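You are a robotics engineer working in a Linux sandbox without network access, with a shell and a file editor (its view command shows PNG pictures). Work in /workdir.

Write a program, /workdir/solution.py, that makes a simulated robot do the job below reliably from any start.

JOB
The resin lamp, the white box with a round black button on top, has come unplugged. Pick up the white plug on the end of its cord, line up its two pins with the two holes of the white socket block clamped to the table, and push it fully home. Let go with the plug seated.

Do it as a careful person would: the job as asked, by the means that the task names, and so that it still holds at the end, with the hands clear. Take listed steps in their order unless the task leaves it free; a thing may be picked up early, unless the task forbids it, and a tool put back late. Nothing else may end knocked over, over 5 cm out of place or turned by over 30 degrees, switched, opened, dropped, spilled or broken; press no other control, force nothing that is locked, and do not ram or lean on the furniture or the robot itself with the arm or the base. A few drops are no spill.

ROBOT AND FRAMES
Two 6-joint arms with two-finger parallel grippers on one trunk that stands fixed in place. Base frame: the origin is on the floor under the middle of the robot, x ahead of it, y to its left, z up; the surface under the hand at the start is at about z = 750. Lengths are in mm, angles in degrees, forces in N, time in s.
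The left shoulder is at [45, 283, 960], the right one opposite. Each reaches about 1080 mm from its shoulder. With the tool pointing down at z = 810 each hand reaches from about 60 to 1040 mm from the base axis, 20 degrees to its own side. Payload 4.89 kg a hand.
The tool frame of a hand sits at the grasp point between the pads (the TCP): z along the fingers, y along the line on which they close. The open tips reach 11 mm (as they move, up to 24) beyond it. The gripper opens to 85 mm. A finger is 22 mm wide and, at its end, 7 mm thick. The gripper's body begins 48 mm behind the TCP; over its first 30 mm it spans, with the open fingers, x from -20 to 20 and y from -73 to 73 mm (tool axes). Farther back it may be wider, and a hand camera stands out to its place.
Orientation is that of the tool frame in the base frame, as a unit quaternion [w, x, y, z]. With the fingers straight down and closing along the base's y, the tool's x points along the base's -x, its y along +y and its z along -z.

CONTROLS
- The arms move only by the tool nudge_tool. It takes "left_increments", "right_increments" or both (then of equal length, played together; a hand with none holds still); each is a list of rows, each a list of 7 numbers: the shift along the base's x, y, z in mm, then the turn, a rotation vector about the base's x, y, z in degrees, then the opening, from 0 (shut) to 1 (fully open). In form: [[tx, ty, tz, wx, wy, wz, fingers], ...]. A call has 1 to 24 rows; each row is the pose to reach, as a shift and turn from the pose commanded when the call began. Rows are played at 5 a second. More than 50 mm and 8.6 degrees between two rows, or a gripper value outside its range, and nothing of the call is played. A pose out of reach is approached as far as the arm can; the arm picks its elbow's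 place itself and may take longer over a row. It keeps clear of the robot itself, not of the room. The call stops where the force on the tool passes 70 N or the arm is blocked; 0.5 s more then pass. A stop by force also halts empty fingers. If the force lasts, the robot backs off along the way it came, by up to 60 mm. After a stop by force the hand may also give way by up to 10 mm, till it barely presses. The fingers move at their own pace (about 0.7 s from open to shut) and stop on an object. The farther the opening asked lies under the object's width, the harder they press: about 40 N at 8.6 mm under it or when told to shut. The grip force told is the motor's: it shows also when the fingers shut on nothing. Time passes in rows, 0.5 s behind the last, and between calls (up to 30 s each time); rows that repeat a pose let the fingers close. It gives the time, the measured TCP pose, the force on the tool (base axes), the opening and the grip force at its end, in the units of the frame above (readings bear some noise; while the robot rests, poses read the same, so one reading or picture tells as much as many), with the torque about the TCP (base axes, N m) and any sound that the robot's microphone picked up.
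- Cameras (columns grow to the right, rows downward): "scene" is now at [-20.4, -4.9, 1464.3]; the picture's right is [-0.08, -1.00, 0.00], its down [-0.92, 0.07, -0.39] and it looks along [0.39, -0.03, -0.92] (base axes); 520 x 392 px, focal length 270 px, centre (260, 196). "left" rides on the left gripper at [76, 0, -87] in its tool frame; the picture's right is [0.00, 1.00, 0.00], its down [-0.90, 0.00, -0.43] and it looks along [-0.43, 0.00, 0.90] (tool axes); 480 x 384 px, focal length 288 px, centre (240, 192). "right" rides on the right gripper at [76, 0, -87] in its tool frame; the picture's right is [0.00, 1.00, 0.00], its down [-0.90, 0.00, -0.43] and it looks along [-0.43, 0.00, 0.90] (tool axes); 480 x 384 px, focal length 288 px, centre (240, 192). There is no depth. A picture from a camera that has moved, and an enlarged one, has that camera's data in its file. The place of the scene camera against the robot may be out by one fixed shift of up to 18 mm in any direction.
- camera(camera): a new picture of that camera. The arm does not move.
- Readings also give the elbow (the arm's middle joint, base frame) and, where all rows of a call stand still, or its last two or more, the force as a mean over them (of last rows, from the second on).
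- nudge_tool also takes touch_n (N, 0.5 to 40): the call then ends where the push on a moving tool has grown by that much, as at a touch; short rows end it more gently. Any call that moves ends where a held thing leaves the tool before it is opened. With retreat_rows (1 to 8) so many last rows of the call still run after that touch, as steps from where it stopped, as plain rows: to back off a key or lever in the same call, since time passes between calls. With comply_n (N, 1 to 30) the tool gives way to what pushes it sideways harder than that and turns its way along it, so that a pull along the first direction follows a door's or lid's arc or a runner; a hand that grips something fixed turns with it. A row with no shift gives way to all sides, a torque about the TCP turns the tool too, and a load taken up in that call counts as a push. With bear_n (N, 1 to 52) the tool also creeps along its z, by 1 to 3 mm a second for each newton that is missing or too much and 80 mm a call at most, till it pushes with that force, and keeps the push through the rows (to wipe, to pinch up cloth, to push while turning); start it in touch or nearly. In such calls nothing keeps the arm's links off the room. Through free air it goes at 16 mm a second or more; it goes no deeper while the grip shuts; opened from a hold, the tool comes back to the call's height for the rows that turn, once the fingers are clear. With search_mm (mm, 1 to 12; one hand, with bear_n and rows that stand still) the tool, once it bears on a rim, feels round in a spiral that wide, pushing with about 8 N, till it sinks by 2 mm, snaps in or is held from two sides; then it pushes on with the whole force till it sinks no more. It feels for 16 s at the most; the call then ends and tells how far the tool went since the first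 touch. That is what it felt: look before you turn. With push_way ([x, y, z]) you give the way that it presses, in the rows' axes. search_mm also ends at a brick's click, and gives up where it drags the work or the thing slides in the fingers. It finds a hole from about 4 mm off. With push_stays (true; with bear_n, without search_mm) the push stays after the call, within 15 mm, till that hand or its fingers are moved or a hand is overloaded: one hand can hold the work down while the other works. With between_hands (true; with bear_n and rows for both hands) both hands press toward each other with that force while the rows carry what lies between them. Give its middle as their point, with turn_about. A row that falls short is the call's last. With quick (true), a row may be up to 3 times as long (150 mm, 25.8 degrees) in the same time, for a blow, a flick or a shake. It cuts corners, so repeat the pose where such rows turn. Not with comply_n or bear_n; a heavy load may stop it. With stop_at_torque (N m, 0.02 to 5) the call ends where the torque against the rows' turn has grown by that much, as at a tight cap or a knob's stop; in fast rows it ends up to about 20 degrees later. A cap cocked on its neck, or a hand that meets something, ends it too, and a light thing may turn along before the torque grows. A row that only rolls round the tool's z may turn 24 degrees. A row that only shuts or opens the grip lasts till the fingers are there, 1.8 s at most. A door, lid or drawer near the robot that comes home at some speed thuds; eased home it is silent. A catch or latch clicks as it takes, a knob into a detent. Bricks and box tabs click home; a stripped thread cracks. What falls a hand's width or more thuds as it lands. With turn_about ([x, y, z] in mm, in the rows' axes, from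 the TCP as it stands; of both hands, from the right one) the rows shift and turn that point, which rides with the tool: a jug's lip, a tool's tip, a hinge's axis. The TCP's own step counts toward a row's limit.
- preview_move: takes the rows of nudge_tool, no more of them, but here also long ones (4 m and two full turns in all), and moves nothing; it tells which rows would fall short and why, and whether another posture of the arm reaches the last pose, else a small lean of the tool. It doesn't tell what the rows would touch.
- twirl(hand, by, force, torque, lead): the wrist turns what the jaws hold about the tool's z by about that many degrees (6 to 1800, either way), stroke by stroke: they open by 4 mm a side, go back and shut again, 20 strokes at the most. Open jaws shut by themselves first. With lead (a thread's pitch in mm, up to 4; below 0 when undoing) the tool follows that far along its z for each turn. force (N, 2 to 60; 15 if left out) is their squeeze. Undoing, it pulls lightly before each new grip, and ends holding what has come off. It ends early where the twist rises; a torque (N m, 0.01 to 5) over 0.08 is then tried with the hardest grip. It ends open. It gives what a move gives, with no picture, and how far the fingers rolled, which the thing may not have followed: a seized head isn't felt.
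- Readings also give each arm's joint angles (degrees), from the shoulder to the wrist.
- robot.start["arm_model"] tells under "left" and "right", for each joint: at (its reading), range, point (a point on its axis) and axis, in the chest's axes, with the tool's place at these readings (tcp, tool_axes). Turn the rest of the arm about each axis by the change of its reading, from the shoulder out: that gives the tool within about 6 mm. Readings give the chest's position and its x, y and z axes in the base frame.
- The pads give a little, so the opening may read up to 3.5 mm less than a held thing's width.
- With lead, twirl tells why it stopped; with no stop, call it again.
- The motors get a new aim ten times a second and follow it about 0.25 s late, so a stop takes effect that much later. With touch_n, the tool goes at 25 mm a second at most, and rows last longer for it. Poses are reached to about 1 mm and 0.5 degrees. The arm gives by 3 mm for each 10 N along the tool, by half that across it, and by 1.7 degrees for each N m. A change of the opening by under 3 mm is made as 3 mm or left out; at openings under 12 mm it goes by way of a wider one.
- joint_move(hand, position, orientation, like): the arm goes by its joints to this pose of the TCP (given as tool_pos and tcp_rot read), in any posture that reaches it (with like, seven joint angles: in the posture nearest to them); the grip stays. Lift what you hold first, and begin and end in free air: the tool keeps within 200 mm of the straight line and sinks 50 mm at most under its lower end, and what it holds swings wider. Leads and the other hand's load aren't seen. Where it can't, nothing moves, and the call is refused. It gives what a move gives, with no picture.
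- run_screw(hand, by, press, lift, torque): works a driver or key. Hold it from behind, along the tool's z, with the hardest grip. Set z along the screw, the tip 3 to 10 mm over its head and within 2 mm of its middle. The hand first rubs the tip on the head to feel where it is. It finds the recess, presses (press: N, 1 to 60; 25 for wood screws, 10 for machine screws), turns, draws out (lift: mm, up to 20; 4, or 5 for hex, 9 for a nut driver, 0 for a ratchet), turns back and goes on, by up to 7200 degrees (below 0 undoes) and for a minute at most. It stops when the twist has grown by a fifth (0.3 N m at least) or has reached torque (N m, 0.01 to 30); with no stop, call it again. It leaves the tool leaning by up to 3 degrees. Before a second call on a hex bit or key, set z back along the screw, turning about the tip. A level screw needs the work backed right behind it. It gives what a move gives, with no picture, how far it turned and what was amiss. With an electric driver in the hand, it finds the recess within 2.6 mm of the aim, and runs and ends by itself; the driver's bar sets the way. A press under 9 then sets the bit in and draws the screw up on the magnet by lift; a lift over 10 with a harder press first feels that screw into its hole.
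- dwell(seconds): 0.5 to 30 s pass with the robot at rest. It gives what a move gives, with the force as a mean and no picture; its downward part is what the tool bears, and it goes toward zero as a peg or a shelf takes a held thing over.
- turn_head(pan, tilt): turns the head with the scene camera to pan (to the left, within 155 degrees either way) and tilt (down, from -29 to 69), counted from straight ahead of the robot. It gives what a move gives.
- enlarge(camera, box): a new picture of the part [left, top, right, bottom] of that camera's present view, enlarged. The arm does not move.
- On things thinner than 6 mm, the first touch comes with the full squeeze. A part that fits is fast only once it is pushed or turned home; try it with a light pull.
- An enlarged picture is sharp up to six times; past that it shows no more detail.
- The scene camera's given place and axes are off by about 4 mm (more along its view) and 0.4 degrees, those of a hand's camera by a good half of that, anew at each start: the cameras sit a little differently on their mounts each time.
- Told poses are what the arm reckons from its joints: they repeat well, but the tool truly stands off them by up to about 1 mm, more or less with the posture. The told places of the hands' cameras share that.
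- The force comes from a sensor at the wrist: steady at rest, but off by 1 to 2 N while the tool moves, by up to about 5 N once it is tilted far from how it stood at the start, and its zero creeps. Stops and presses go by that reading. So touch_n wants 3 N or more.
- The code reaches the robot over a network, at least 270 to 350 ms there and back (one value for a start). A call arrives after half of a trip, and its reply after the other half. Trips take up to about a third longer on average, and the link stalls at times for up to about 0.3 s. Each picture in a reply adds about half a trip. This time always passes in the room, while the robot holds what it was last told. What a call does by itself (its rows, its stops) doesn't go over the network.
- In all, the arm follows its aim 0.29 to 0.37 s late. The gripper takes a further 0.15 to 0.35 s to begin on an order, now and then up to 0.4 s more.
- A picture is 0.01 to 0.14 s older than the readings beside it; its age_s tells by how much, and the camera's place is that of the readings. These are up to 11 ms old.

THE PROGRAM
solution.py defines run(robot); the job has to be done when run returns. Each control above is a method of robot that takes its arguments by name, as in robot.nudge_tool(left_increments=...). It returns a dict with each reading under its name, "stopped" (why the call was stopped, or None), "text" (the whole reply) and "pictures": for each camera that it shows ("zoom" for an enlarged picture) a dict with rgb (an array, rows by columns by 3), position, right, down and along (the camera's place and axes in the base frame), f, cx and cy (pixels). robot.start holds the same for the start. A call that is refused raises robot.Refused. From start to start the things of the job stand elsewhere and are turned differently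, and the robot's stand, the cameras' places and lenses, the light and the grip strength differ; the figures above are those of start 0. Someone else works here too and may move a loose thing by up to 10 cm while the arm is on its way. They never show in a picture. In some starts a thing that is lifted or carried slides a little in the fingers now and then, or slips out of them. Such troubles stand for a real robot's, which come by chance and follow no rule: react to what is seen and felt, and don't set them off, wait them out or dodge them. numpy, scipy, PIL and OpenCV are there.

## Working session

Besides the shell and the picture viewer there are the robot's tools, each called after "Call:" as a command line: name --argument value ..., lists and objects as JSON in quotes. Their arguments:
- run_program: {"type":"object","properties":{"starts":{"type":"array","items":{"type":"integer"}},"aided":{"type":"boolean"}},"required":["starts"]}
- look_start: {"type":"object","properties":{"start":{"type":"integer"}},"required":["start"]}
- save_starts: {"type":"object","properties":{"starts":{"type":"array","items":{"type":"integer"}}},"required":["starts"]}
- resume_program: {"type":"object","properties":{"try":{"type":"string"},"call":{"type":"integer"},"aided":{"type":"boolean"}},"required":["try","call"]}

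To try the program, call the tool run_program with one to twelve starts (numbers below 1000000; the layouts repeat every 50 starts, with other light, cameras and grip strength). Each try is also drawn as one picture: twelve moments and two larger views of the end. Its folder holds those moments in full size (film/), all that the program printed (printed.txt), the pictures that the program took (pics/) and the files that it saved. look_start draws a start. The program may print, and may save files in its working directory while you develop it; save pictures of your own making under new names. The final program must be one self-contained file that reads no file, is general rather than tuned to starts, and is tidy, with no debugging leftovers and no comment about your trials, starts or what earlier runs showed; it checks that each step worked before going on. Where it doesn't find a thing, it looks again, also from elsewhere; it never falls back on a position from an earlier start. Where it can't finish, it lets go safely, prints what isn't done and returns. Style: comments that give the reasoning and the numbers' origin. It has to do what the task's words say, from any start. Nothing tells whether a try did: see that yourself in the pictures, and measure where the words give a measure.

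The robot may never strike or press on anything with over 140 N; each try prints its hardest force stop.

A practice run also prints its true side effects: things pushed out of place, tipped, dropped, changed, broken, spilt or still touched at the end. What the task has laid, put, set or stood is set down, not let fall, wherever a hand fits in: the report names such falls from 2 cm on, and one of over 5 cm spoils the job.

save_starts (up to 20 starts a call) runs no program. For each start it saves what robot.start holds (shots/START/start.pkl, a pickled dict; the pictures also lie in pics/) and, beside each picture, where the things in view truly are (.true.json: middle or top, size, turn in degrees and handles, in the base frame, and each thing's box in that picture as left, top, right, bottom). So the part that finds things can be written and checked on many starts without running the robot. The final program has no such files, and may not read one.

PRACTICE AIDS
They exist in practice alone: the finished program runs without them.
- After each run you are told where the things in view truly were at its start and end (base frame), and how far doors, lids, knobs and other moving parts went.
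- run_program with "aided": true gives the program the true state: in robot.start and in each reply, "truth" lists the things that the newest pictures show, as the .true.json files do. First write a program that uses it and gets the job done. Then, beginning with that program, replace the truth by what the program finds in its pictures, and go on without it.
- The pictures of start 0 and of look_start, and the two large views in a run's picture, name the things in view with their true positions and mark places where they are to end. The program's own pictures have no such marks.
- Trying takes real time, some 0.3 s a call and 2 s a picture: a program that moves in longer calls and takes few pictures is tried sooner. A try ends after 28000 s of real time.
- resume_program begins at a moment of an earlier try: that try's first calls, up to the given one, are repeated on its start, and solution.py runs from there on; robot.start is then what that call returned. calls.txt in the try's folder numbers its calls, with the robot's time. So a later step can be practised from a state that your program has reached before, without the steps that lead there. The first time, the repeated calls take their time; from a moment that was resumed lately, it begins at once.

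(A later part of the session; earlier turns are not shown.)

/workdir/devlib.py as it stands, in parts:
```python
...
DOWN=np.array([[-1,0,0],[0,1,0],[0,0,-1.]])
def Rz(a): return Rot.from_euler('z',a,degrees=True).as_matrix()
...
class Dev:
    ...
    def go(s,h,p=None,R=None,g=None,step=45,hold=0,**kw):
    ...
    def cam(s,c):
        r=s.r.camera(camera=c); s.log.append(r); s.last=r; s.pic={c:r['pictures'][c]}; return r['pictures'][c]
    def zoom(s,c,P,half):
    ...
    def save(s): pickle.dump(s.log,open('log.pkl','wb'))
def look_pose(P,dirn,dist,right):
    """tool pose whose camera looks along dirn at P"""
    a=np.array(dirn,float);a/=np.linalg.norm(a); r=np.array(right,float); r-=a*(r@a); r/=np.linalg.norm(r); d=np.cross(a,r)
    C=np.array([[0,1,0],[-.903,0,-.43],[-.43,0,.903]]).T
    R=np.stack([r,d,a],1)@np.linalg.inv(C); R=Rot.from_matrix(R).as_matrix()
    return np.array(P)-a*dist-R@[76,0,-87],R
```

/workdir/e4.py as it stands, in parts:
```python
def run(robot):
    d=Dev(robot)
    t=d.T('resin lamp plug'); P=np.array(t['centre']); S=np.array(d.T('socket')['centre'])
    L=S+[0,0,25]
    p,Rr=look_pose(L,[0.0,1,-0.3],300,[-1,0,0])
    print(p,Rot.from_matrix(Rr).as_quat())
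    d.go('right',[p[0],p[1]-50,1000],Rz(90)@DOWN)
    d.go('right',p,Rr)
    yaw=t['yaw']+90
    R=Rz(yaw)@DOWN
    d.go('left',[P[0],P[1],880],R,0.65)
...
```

View /workdir/pics/a.png

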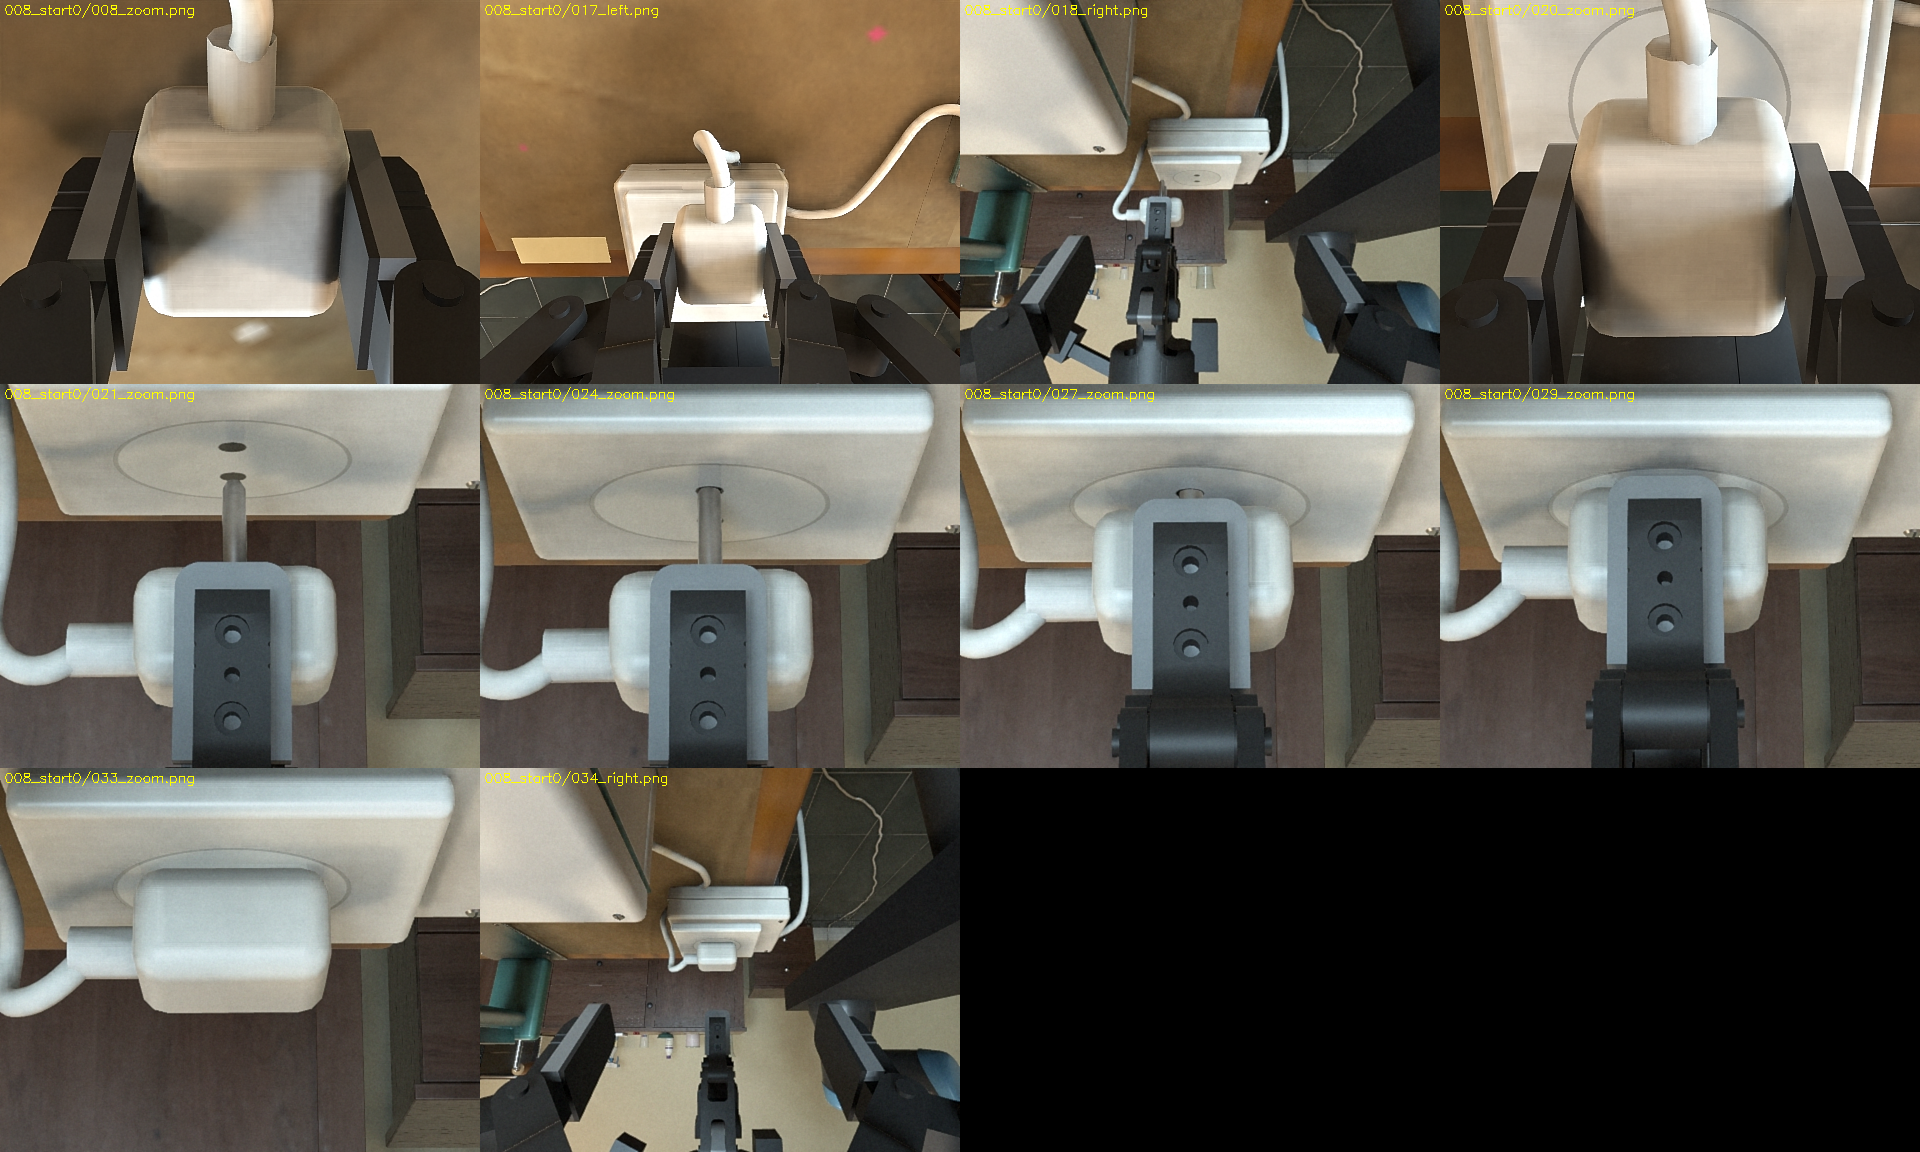

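```bash
mkdir -p /workdir/dev; cd /workdir
cat > dev/cal0.py <<'E'
import pickle,cv2,numpy as np
from scipy.spatial.transform import Rotation as Rot
from scipy.optimize import least_squares
def rv(w): return Rot.from_rotvec(w,degrees=True).as_matrix()
class V:
    def __init__(s,p):
        s.rgb=p['rgb']; s.p0=np.array(p['position']); s.R0=Rot.from_matrix(np.stack([p['right'],p['down'],p['along']],1)).as_matrix(); s.f=p['f']; s.c=np.array([p['cx'],p['cy']])-.5
        s.img=cv2.GaussianBlur(np.log(s.rgb.astype(np.float32)+25),(0,0),0.8); s.d=np.zeros(6)
    def proj(s,P,d=None):
        d=s.d if d is None else d
        q=(P-s.p0-s.R0@d[:3])@(s.R0@rv(d[3:]))
        return s.c+s.f*q[...,:2]/q[...,2:]
def edges(v,uv,n,reach,ridge=False):
    t=np.arange(-reach-2,reach+3,dtype=float); tan=n[:,::-1]*[1,-1]
    pr=0
    for k in(-2,0,2):
        q=(uv+k*tan)[:,None]+t[None,:,None]*n[:,None]
        pr=pr+cv2.remap(v.img,q.astype(np.float32),None,cv2.INTER_LINEAR,borderMode=cv2.BORDER_REPLICATE)/3
    if ridge:
        g=pr.mean(2); g=cv2.GaussianBlur(g,(9,1),1.5); s=g[:,2:]+g[:,:-2]-2*g[:,1:-1]
    else: s=np.linalg.norm(pr[:,2:]-pr[:,:-2],axis=2)
    t=t[1:-1]
    pk=(s[:,1:-1]>=s[:,2:])&(s[:,1:-1]>=s[:,:-2])
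    sc=np.where(pk,s[:,1:-1]*np.exp(-.5*(t[1:-1]/reach)**2),0); i=sc.argmax(1)+1; r=np.arange(len(i))
    a,b,c=s[r,i-1],s[r,i],s[r,i+1]
    return t[i]+np.clip(.5*(a-c)/(a-2*b+c-1e-9),-.5,.5), sc.max(1)
def circle(c,r,n):
    a=np.linspace(0,2*np.pi,n,endpoint=False); return np.array(c)+r*np.stack([np.cos(a),np.sin(a),0*a],1)
def normals(uv):
    t=np.roll(uv,-1,0)-np.roll(uv,1,0); n=t[:,::-1]*[1,-1]; return n/np.linalg.norm(n,axis=1,keepdims=True)
def socket_pts(x):
    R=rv([0,0,x[3]]); return [x[:3]+q@R.T for q in (circle([0,0,0],x[10],60),circle([9.5,0,0],x[11],16),circle([-9.5,0,0],x[11],16))]
def fit_socket(views,S):
    x=np.r_[S,90,np.zeros(6),25,2.9]
    for reach in (25,16,8,4,3,3):
        obs=[]
        for v in views:
            for k,P in enumerate(socket_pts(x)):
                uv=v.proj(P,x[4:10]); n=normals(uv); o,w=edges(v,uv,n,reach if k==0 else min(reach,6),k==0)
                obs.append((v,k,uv+o[:,None]*n,n,w*(k==0 or reach<10)))
        def res(x):
            P=socket_pts(x)
            return np.concatenate([((v.proj(P[k],x[4:10])-q)*n).sum(1)*(w>0) for v,k,q,n,w in obs]+[x[4:7]/2*1,x[7:10]/.25*1]+([(x[10:]-[25,2.9])*100,[(x[3]-90)*10]] if reach>5 else []))
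        r=least_squares(res,x,loss='cauchy',f_scale=max(.5,reach/6)); x=r.x
    return x,np.median(abs(r.fun))
if __name__=='__main__':
  np.set_printoptions(precision=2,suppress=True,linewidth=150)
  for s in [1,4,5,13,18,19,24,26]:
    L=pickle.load(open(f'runs/007_start{s}/log.pkl','rb'))
    T={t['name']:t for t in L[0]['truth']}
    zz=[V(r['pictures']['zoom']) for r in L[1:] if 'zoom' in r['pictures']]
    S=np.array(T['socket']['centre'])+[0,0,11]
    x,m=fit_socket(zz[5:],S)
    print(s,x[:3]-S,x[3:],round(m,2))
E
python3 dev/cal0.py
```

```text
1 [ -0.63   0.57 -69.27] [ 90.19   0.27 -30.44  57.61  -0.08   0.02   0.01  24.84   2.82] 0.24
4 [-0.27 -0.87  1.95] [89.9   0.09  1.87 -0.07 -0.04 -0.11  0.04 24.85  2.91] 0.19
5 [ 0.5  -0.39  1.64] [89.87  0.85  0.27 -0.29 -0.29  0.05 -0.01 24.85  2.87] 0.32
13 [-0.45 -0.64 -0.98] [90.1   0.45  0.32 -0.36 -0.02 -0.01  0.01 24.82  2.82] 0.14
18 [-0.08  0.56  4.2 ] [90.16 -1.44  1.35  0.1  -0.03  0.03  0.02 24.85  2.88] 0.25
19 [ 0.46  0.12 -6.98] [ 97.   -11.78  -1.28   6.74  -0.18   3.16  -6.28  24.82   2.88] 0.07
24 [  0.44  -0.78 -79.88] [ 90.09  -1.11 -32.8   71.01  -0.     0.01   0.05  24.83   2.88] 0.11
26 [ 1.22  0.21 -5.15] [90.    2.11 -1.82 -0.03 -0.28  0.16  0.04 24.84  2.8 ] 0.28
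```

```bash
cd /workdir; cat > dev/cal1.py <<'E'
import sys; sys.path.insert(0,'dev')
from cal0 import *
np.set_printoptions(precision=2,suppress=True,linewidth=170)
def sph(n=5):
    a=np.linspace(0,np.pi/2,n); A,B=np.meshgrid(a,a); o=np.stack([np.cos(A)*np.cos(B),np.sin(A)*np.cos(B),np.sin(B)],-1).reshape(-1,3)
    sg=np.array([[i,j,k] for i in(-1,1) for j in(-1,1) for k in(-1,1)])
    return (sg[:,None]*o).reshape(-1,3),np.repeat(sg,len(o),0)
N,SG=sph(7)
def parts(g):
    body=SG*(g[:3]-g[3])+N*g[3]
    a=np.linspace(0,2*np.pi,24,endpoint=False)
    rel=np.concatenate([np.stack([g[4]*np.cos(a),0*a+y,g[5]+g[4]*np.sin(a)],1) for y in(-19.9,-g[6])])
    return [body,rel]
G0=np.array([18,20,12,5,5.2,2.5,33.5])
def outline(v,parts_,R,p,step):
    out=[];hulls=[]
    for P in parts_:
        uv=v.proj(P@R.T+p); h=cv2.convexHull(uv.astype(np.float32),returnPoints=False)[:,0]; hulls.append(uv[h].astype(np.float32))
        h=np.r_[h,h[0]]; e=np.diff(uv[h],axis=0); L=np.linalg.norm(e,axis=1); c=np.r_[0,np.cumsum(L)]
        s=np.arange(step/2,c[-1],step); i=np.searchsorted(c,s)-1; f=(s-c[i])/L[i]
        n=e[i][:,::-1]*[1,-1]/L[i,None]
        out.append([h[i],h[i+1],f,n,uv[h[i]]+f[:,None]*e[i]])
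    for k,o in enumerate(out):
        keep=np.array([all(cv2.pointPolygonTest(H,(float(q[0]),float(q[1])),True)<-3 for j,H in enumerate(hulls) if j!=k) for q in o[4]])
        keep&=(o[4]>3).all(1)&(o[4]<np.array(v.rgb.shape[1::-1])-4).all(1)
        out[k]=[a[keep] for a in o]
    return out
def fit(views,R,p,g,freeg,reaches,d=None,sd=1):
    d=np.zeros(6) if d is None else d
    for reach in reaches:
        obs=[]
        for v in views:
            v.d=d
            for k,(i,j,f,n,uv) in enumerate(outline(v,parts(g),R,p,5)):
                if len(i)==0: continue
                o,w=edges(v,uv,n,reach); obs.append((v,k,i,j,f,n,uv+o[:,None]*n,np.minimum(w/.15,1)))
        def res(x):
            PP=parts(g+x[12:]); RR=rv(x[3:6])@R; r=[]
            for v,k,i,j,f,n,q,w in obs:
                P=PP[k][i]*(1-f[:,None])+PP[k][j]*f[:,None]
                r.append(((v.proj(P@RR.T+p+x[:3],d+x[6:12])-q)*n).sum(1))
            return np.concatenate(r)
        W=np.concatenate([o[-1] for o in obs]); x=np.zeros(12+len(g)); r0=res(x)
        J=np.stack([(res(x+1e-3*e)-r0)/1e-3 for e in np.eye(len(x))],1)
        pw=np.r_[[1e-2]*6,np.array([1/2.**2]*3+[1/.25**2]*3)*sd,np.where(freeg,.1,1e8)]; px=np.r_[np.zeros(6),d,g*0]
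        for it in range(8):
            r=r0+J@x; w=W/(1+(r/max(.4,reach/5))**2)**2
            x=np.linalg.solve(J.T@(J*w[:,None])+np.diag(pw),-J.T@(w*r0)-pw*px)
        p=p+x[:3];R=rv(x[3:6])@R;d=d+x[6:12];g=g+x[12:]
    return R,p,d,g,np.median(abs(r)),obs
def draw(views,R,p,g,name):
    ims=[]
    for v in views:
        im=cv2.resize(v.rgb,None,fx=2,fy=2,interpolation=cv2.INTER_CUBIC)
        for o in outline(v,parts(g),R,p,5):
            for q in o[4]: cv2.circle(im,tuple(int(a) for a in np.round((q*2+.5)*16)),16,(255,0,0),-1,cv2.LINE_AA,4)
        ims.append(im)
    cv2.imwrite(name,np.hstack(ims)[:,:,::-1])
if __name__=='__main__':
  for s in [1,13,18,26,19]:
    L=pickle.load(open(f'runs/007_start{s}/log.pkl','rb'))
    T={t['name']:t for t in L[0]['truth']}
    zz=[V(r['pictures']['zoom']) for r in L[1:] if 'zoom' in r['pictures']][1:5]
    t=T['resin lamp plug']; R=rv([0,0,t['yaw']]); 
    if s==19: R=R@rv([41,0,0])
    p=np.array(t['centre'])+R@[0,0,9.5]
    R,p,d,g,m,_=fit(zz,R,p,G0,np.zeros(7,bool),[25,25,15,15,8,8,4])
    R,p,d,g,m,_=fit(zz,R,p,G0,np.arange(7)>0,[8,8,4,4,3,3],d)
    print(s,p-R@[0,0,9.5]-t['centre'],Rot.from_matrix(R).as_euler('ZXY',degrees=True),t['yaw'],t['tilt'],d,g,round(m,2))
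    if s==26: draw(zz[:2],R,p,g,'pics/a.png')
E
python3 dev/cal1.py
```

```text
1 [-1.11  0.35 -3.55] [-157.18   -2.4     0.03] -157.0 2 [ 0.35 -1.74 -1.57  0.   -0.01 -0.04] [18.   20.   12.34  6.28  5.48  2.12 34.1 ] 0.2
13 [-0.55 -1.19 -0.96] [16.99 -3.62 -0.13] 17.0 4 [ 0.98  0.54  0.18  0.02 -0.12 -0.03] [18.   20.   12.22  6.28  5.46  2.14 33.88] 0.2
18 [0.02 0.25 3.29] [-99.53  -0.02  -0.1 ] -100.0 0 [-0.72  0.75  1.42 -0.07 -0.13 -0.02] [18.   20.   12.13  6.26  5.47  2.26 33.93] 0.23
26 [ 1.41  0.09 -2.37] [47.7  -0.44 -0.07] 48.0 0 [ 2.1   0.71 -0.04  0.09  0.15  0.03] [18.   19.97 11.82  6.34  5.35  1.81 33.9 ] 0.18
19 [ 0.33 -0.21 -1.22] [119.48  41.32   0.06] 120.0 41 [ 1.57  1.54  0.63 -0.05  0.02 -0.05] [18.   20.04 12.29  6.37  5.43  2.16 34.08] 0.23
```

View /workdir/pics/a.png

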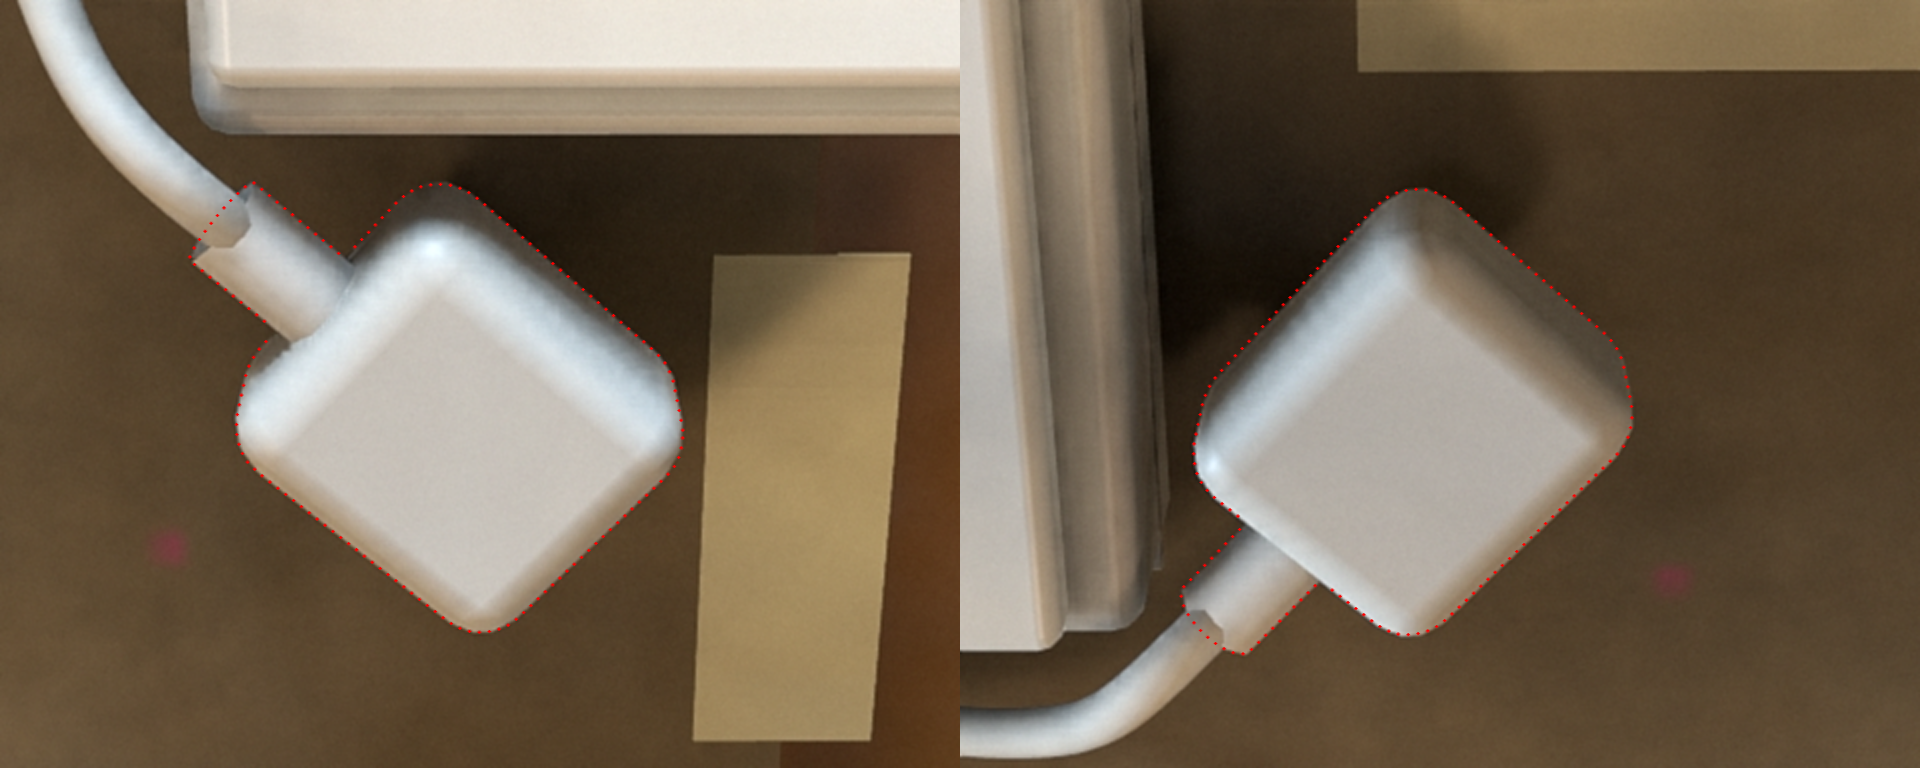

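```bash
cd /workdir; cat > dev/cal2.py <<'E'
import sys; sys.path.insert(0,'dev')
from cal1 import *
def ortho(v,O,U,W,nu,nv,s):
    a,b=np.meshgrid((np.arange(nu)-nu/2)*s,(np.arange(nv)-nv/2)*s)
    P=O+a[...,None]*np.array(U)+b[...,None]*np.array(W)
    im=cv2.remap(v.rgb,v.proj(P).astype(np.float32),None,cv2.INTER_CUBIC)
    for k in range(-200,201,10):
        c=(255,0,0) if k%50==0 else (0,255,255)
        x=int(nu/2+k/s); y=int(nv/2+k/s)
        cv2.line(im,(x,0),(x,8),c,1);cv2.line(im,(0,y),(8,y),c,1)
        for l in range(-200,201,10): cv2.circle(im,(x,int(nv/2+l/s)),1,c if l%50==0 else (0,200,255),-1)
    return im
L=pickle.load(open(f'runs/007_start19/log.pkl','rb'))
full=[V(r['pictures']['left']) for r in L[1:] if 'left' in r['pictures']]
S=np.array([305,110,793.])
ims=[]
for v in full[4:]:
    v.d=np.array([1.57,1.54,.63,0,0,0])
    ims.append(ortho(v,S-[0,0,12],[1,0,0],[0,-1,0],560,560,.25))
L=pickle.load(open(f'runs/008_start0/log.pkl','rb'))
zz=[V(r['pictures']['zoom']) for r in L[:] if 'zoom' in r['pictures']]
rr=[V(r['pictures']['right']) for r in L[:] if 'right' in r['pictures']]
S=np.array([355,10,793.])
b=[ortho(zz[2],S+[0,-9.5,20],[1,0,0],[0,0,-1],560,560,.15),ortho(zz[-1],S+[0,-45,-10],[1,0,0],[0,0,-1],560,560,.2),ortho(rr[-1],S+[0,-48,-10],[1,0,0],[0,0,-1],560,560,.3)]
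cv2.imwrite('pics/a.png',np.vstack([np.hstack(ims),np.hstack(b)])[:,:,::-1])
E
python3 dev/cal2.py
```

```text
(no output)
```

View /workdir/pics/a.png

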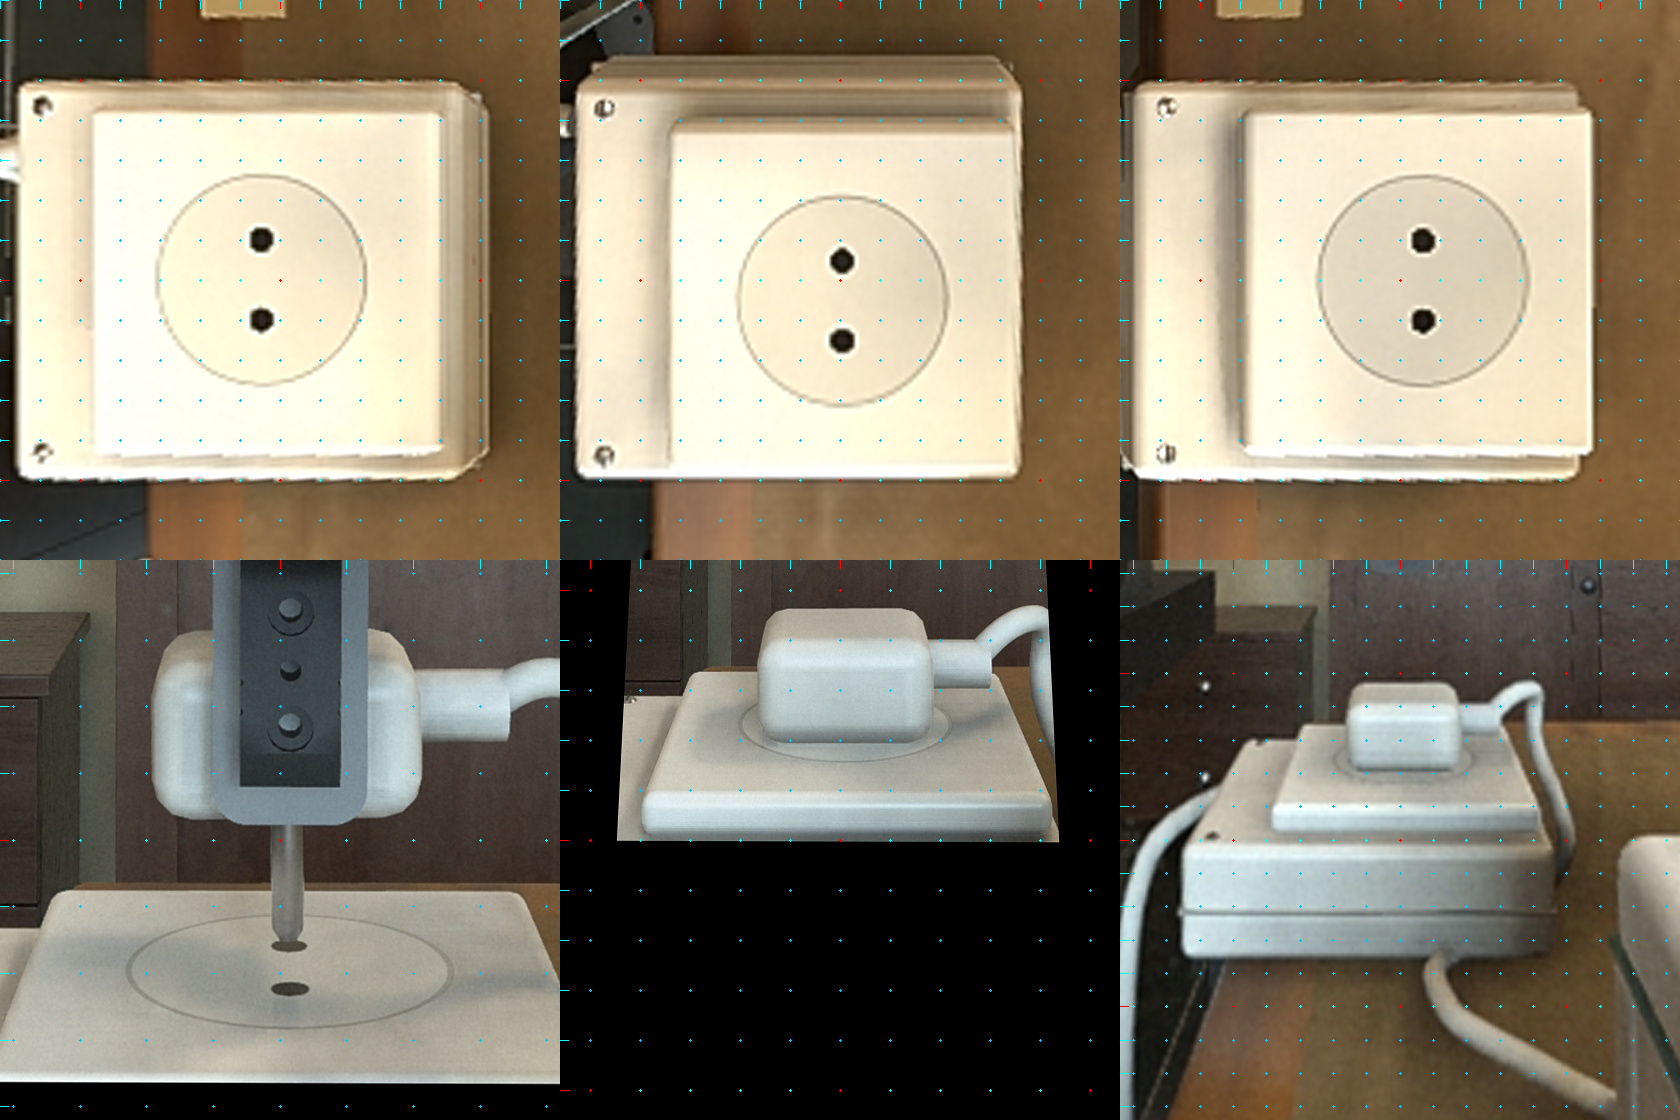

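```bash
cd /workdir
cat > e5.py <<'E'
def run(robot):
    d=Dev(robot)
    H=np.array([480,120,1000.])
    p,Rr=look_pose(H+[0,0,50],[0.0,1,0],380,[-1,0,0])
    d.go('left',H,Rz(90)@DOWN)
    d.go('right',[p[0],p[1]-50,1100],Rz(90)@DOWN)
    d.go('right',p,Rr)
    for g in (1,.7,.55,.42,.25,0):
        r=d.go('left',g=g); d.zoom('right',H+[0,0,50],130); d.log[-1]['mv']=r
    r=d.go('left',H,DOWN,.55); d.zoom('right',H+[0,0,50],130); d.log[-1]['mv']=r
    d.cam('right'); d.log[-1]['mv']=r
    print(r['text'])
    d.save()
E
cat devlib.py e5.py > solution.py
```

```text
(no output)
```

Call:
run_program --starts '[0]'

```text
start 0: the program ran to its end; ended at 28 s after 18 calls; force stops 0; side effects: none; picture: runs/009_start0/film.png
truly, at the start (base frame, mm): resin lamp plug middle [513.0, -11.0, 771.0], turned -123.0 degrees; socket middle [355.0, 10.0, 782.0], turned 90.0 degrees; clay roller crank middle [684.0, 143.0, 874.0], turned to 0.0 degrees (shut 0.0, open 360.0); resin lamp button middle [490.0, -190.0, 843.0], slid to -0.0 (shut 0.0, open 2.0); back roller middle [656.0, 95.0, 855.0], turned to 0.0 degrees (shut 0.0, open 360.0); resin lamp middle [455.0, -240.0, 795.0], turned 90.0 degrees; resin pot lid middle [578.0, -359.0, 779.0], turned 90.0 degrees; resin lamp drawer middle [492.0, -240.0, 774.0], slid to 0.0 (shut 0.0, open 100.0); resin pot middle [578.0, -359.0, 765.0], turned 90.0 degrees; rinsing cup middle [725.0, -322.0, 788.0], turned 90.0 degrees; green paint pot lid middle [601.0, -419.0, 779.0], turned 90.0 degrees; green paint pot middle [601.0, -419.0, 765.0], turned 90.0 degrees; sponge middle [665.0, -85.0, 766.0]; yellow clay ball middle [684.0, -400.0, 763.0]; banding wheel plate middle [435.0, -465.0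, 800.0], turned to -0.0 degrees (shut 0.0, open 360.0); blue paint pot lid middle [572.0, -488.0, 779.0], turned 90.0 degrees
truly, at the end (base frame, mm): resin lamp plug middle [513.0, -11.0, 771.0], turned -123.0 degrees; socket middle [355.0, 10.0, 782.0], turned 90.0 degrees; back roller middle [656.0, 95.0, 855.0], turned to 0.0 degrees (shut 0.0, open 360.0); clay roller crank middle [684.0, 143.0, 874.0], turned to 0.0 degrees (shut 0.0, open 360.0); resin lamp button middle [490.0, -190.0, 843.0], slid to -0.0 (shut 0.0, open 2.0); resin lamp middle [455.0, -240.0, 795.0], turned 90.0 degrees; resin lamp cord middle [413.0, -53.0, 763.0]; sponge middle [665.0, -85.0, 766.0]; resin pot lid middle [578.0, -359.0, 779.0], turned 90.0 degrees; green paint pot lid middle [601.0, -419.0, 779.0], turned 90.0 degrees; rinsing cup middle [725.0, -322.0, 788.0], turned 90.0 degrees; banding wheel plate middle [435.0, -465.0, 800.0], turned to -0.0 degrees (shut 0.0, open 360.0); green paint pot middle [601.0, -419.0, 765.0], turned 90.0 degrees; pink polymer clay slab middle [790.0, -80.0, 754.0], turned 96.0 degrees
truly, parts that move: clay roller crank turns from 0 (shut) to 360 (open) degrees: 0 at the start, 0 to 0 on the way, 0 at the end; resin lamp button slides from 0 (shut) to 2 (open) mm: -0 at the start, -0 to -0 on the way, -0 at the end; back roller turns from 0 (shut) to 360 (open) degrees: 0 at the start, 0 to 0 on the way, 0 at the end; resin lamp drawer slides from 0 (shut) to 100 (open) mm: 0 at the start, 0 to 0 on the way, 0 at the end; banding wheel plate turns from 0 (shut) to 360 (open) degrees: -0 at the start, -0 to -0 on the way, -0 at the end
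3.3 l [480.0, 120.0, 999.8] [0.6, 1.5, 0.2] [-0.21, 0.09, 0.01] 85.1 0.0 None []
6.8 r [479.5, -198.3, 1100.4] [0.2, -0.4, -0.2] [0.05, 0.03, -0.01] 85.1 0.1 None []
9.7 r [479.6, -149.1, 1081.3] [-0.4, -2.7, 2.1] [-0.11, -0.04, -0.04] 85.1 0.1 None []
10.9 l [480.1, 120.2, 999.9] [0.7, 1.4, 0.4] [-0.19, 0.11, 0.0] 85.1 0.0 None []
13.1 l [480.1, 120.2, 999.9] [0.6, 1.4, 0.7] [-0.2, 0.1, 0.01] 59.1 0.0 None []
15.3 l [480.1, 120.2, 999.9] [0.6, 1.4, 0.5] [-0.2, 0.09, 0.01] 47.2 0.1 None []
17.6 l [480.1, 120.2, 999.9] [0.5, 1.4, 0.6] [-0.2, 0.07, 0.01] 36.3 0.1 None []
20.0 l [480.1, 120.2, 999.9] [0.5, 1.2, 0.7] [-0.17, 0.07, 0.01] 21.1 0.1 None []
22.5 l [480.1, 120.2, 999.9] [0.7, 1.6, 0.6] [-0.22, 0.1, 0.0] 0.0 29.3 None []
26.7 l [480.2, 120.0, 1000.2] [-0.3, 0.7, -0.1] [-0.09, -0.02, 0.0] 47.2 0.1 None []
clock: 26.7
left_tool_pos: [480.2, 120.0, 1000.2]
left_tcp_rot: [0.001, -0.001, 1.0, -0.002]
left_ft_force: [-0.3, 0.7, -0.1]
left_wrist_torque: [-0.09, -0.02, 0.0]
left_gripper_width: 47.2
left_gripper_force: 0.1
left_joint angles: [20.4, 4.3, 0.0, 106.9, 111.4, 89.8, 20.4]
left_elbow: [88.1, 401.9, 1384.0]
right_tool_pos: [479.5, -148.9, 1081.2]
right_tcp_rot: [-0.378, 0.599, -0.597, -0.378]
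right_ft_force: [-0.5, -2.7, 2.1]
right_wrist_torque: [-0.11, -0.05, -0.04]
right_gripper_width: 85.1
right_gripper_force: 0.1
right_joint angles: [-11.3, -6.6, 0.0, 120.5, 91.0, 27.7, -115.4]
right_elbow: [13.1, -403.2, 1381.9]
left joints allow a turn about the tool's z of: [190.0, -150.0]
chest position: [-0.0, -0.1, 960.0]
chest axes: [[1.0, 0.0, 0.0], [0.0, 1.0, 0.0], [0.0, 0.0, 1.0]]
head pan, tilt: [-4.3, 67.0]
```

```bash
cd /workdir; cat > dev/cal3.py <<'E'
import sys; sys.path.insert(0,'dev')
from cal1 import *
def ortho(v,O,U,W,nu,nv,s):
    a,b=np.meshgrid((np.arange(nu)-nu/2)*s,(np.arange(nv)-nv/2)*s)
    P=O+a[...,None]*np.array(U)+b[...,None]*np.array(W)
    im=cv2.remap(v.rgb,v.proj(P).astype(np.float32),None,cv2.INTER_CUBIC)
    im=(255*(im/255.)**.6).astype(np.uint8)
    for k in range(-200,201,10):
        x=int(nu/2+k/s)
        for l in range(-200,201,10): cv2.circle(im,(x,int(nv/2+l/s)),1 + (l%50==0 and k%50==0),(255,0,0) if l%50==0 or k%50==0 else (0,200,255),-1)
    return im
L=pickle.load(open(f'runs/009_start0/log.pkl','rb'))
zz=[V(r['pictures']['zoom']) for r in L[:] if 'zoom' in r['pictures']]
H=np.array([480,120,1050.])
ims=[ortho(zz[i],H,[1,0,0],[0,0,-1],560,480,.4) for i in (0,1,2,3,5,6)]
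cv2.imwrite('pics/a.png',np.vstack([np.hstack(ims[:3]),np.hstack(ims[3:])])[:,:,::-1])
E
python3 dev/cal3.py
```

```text
(no output)
```

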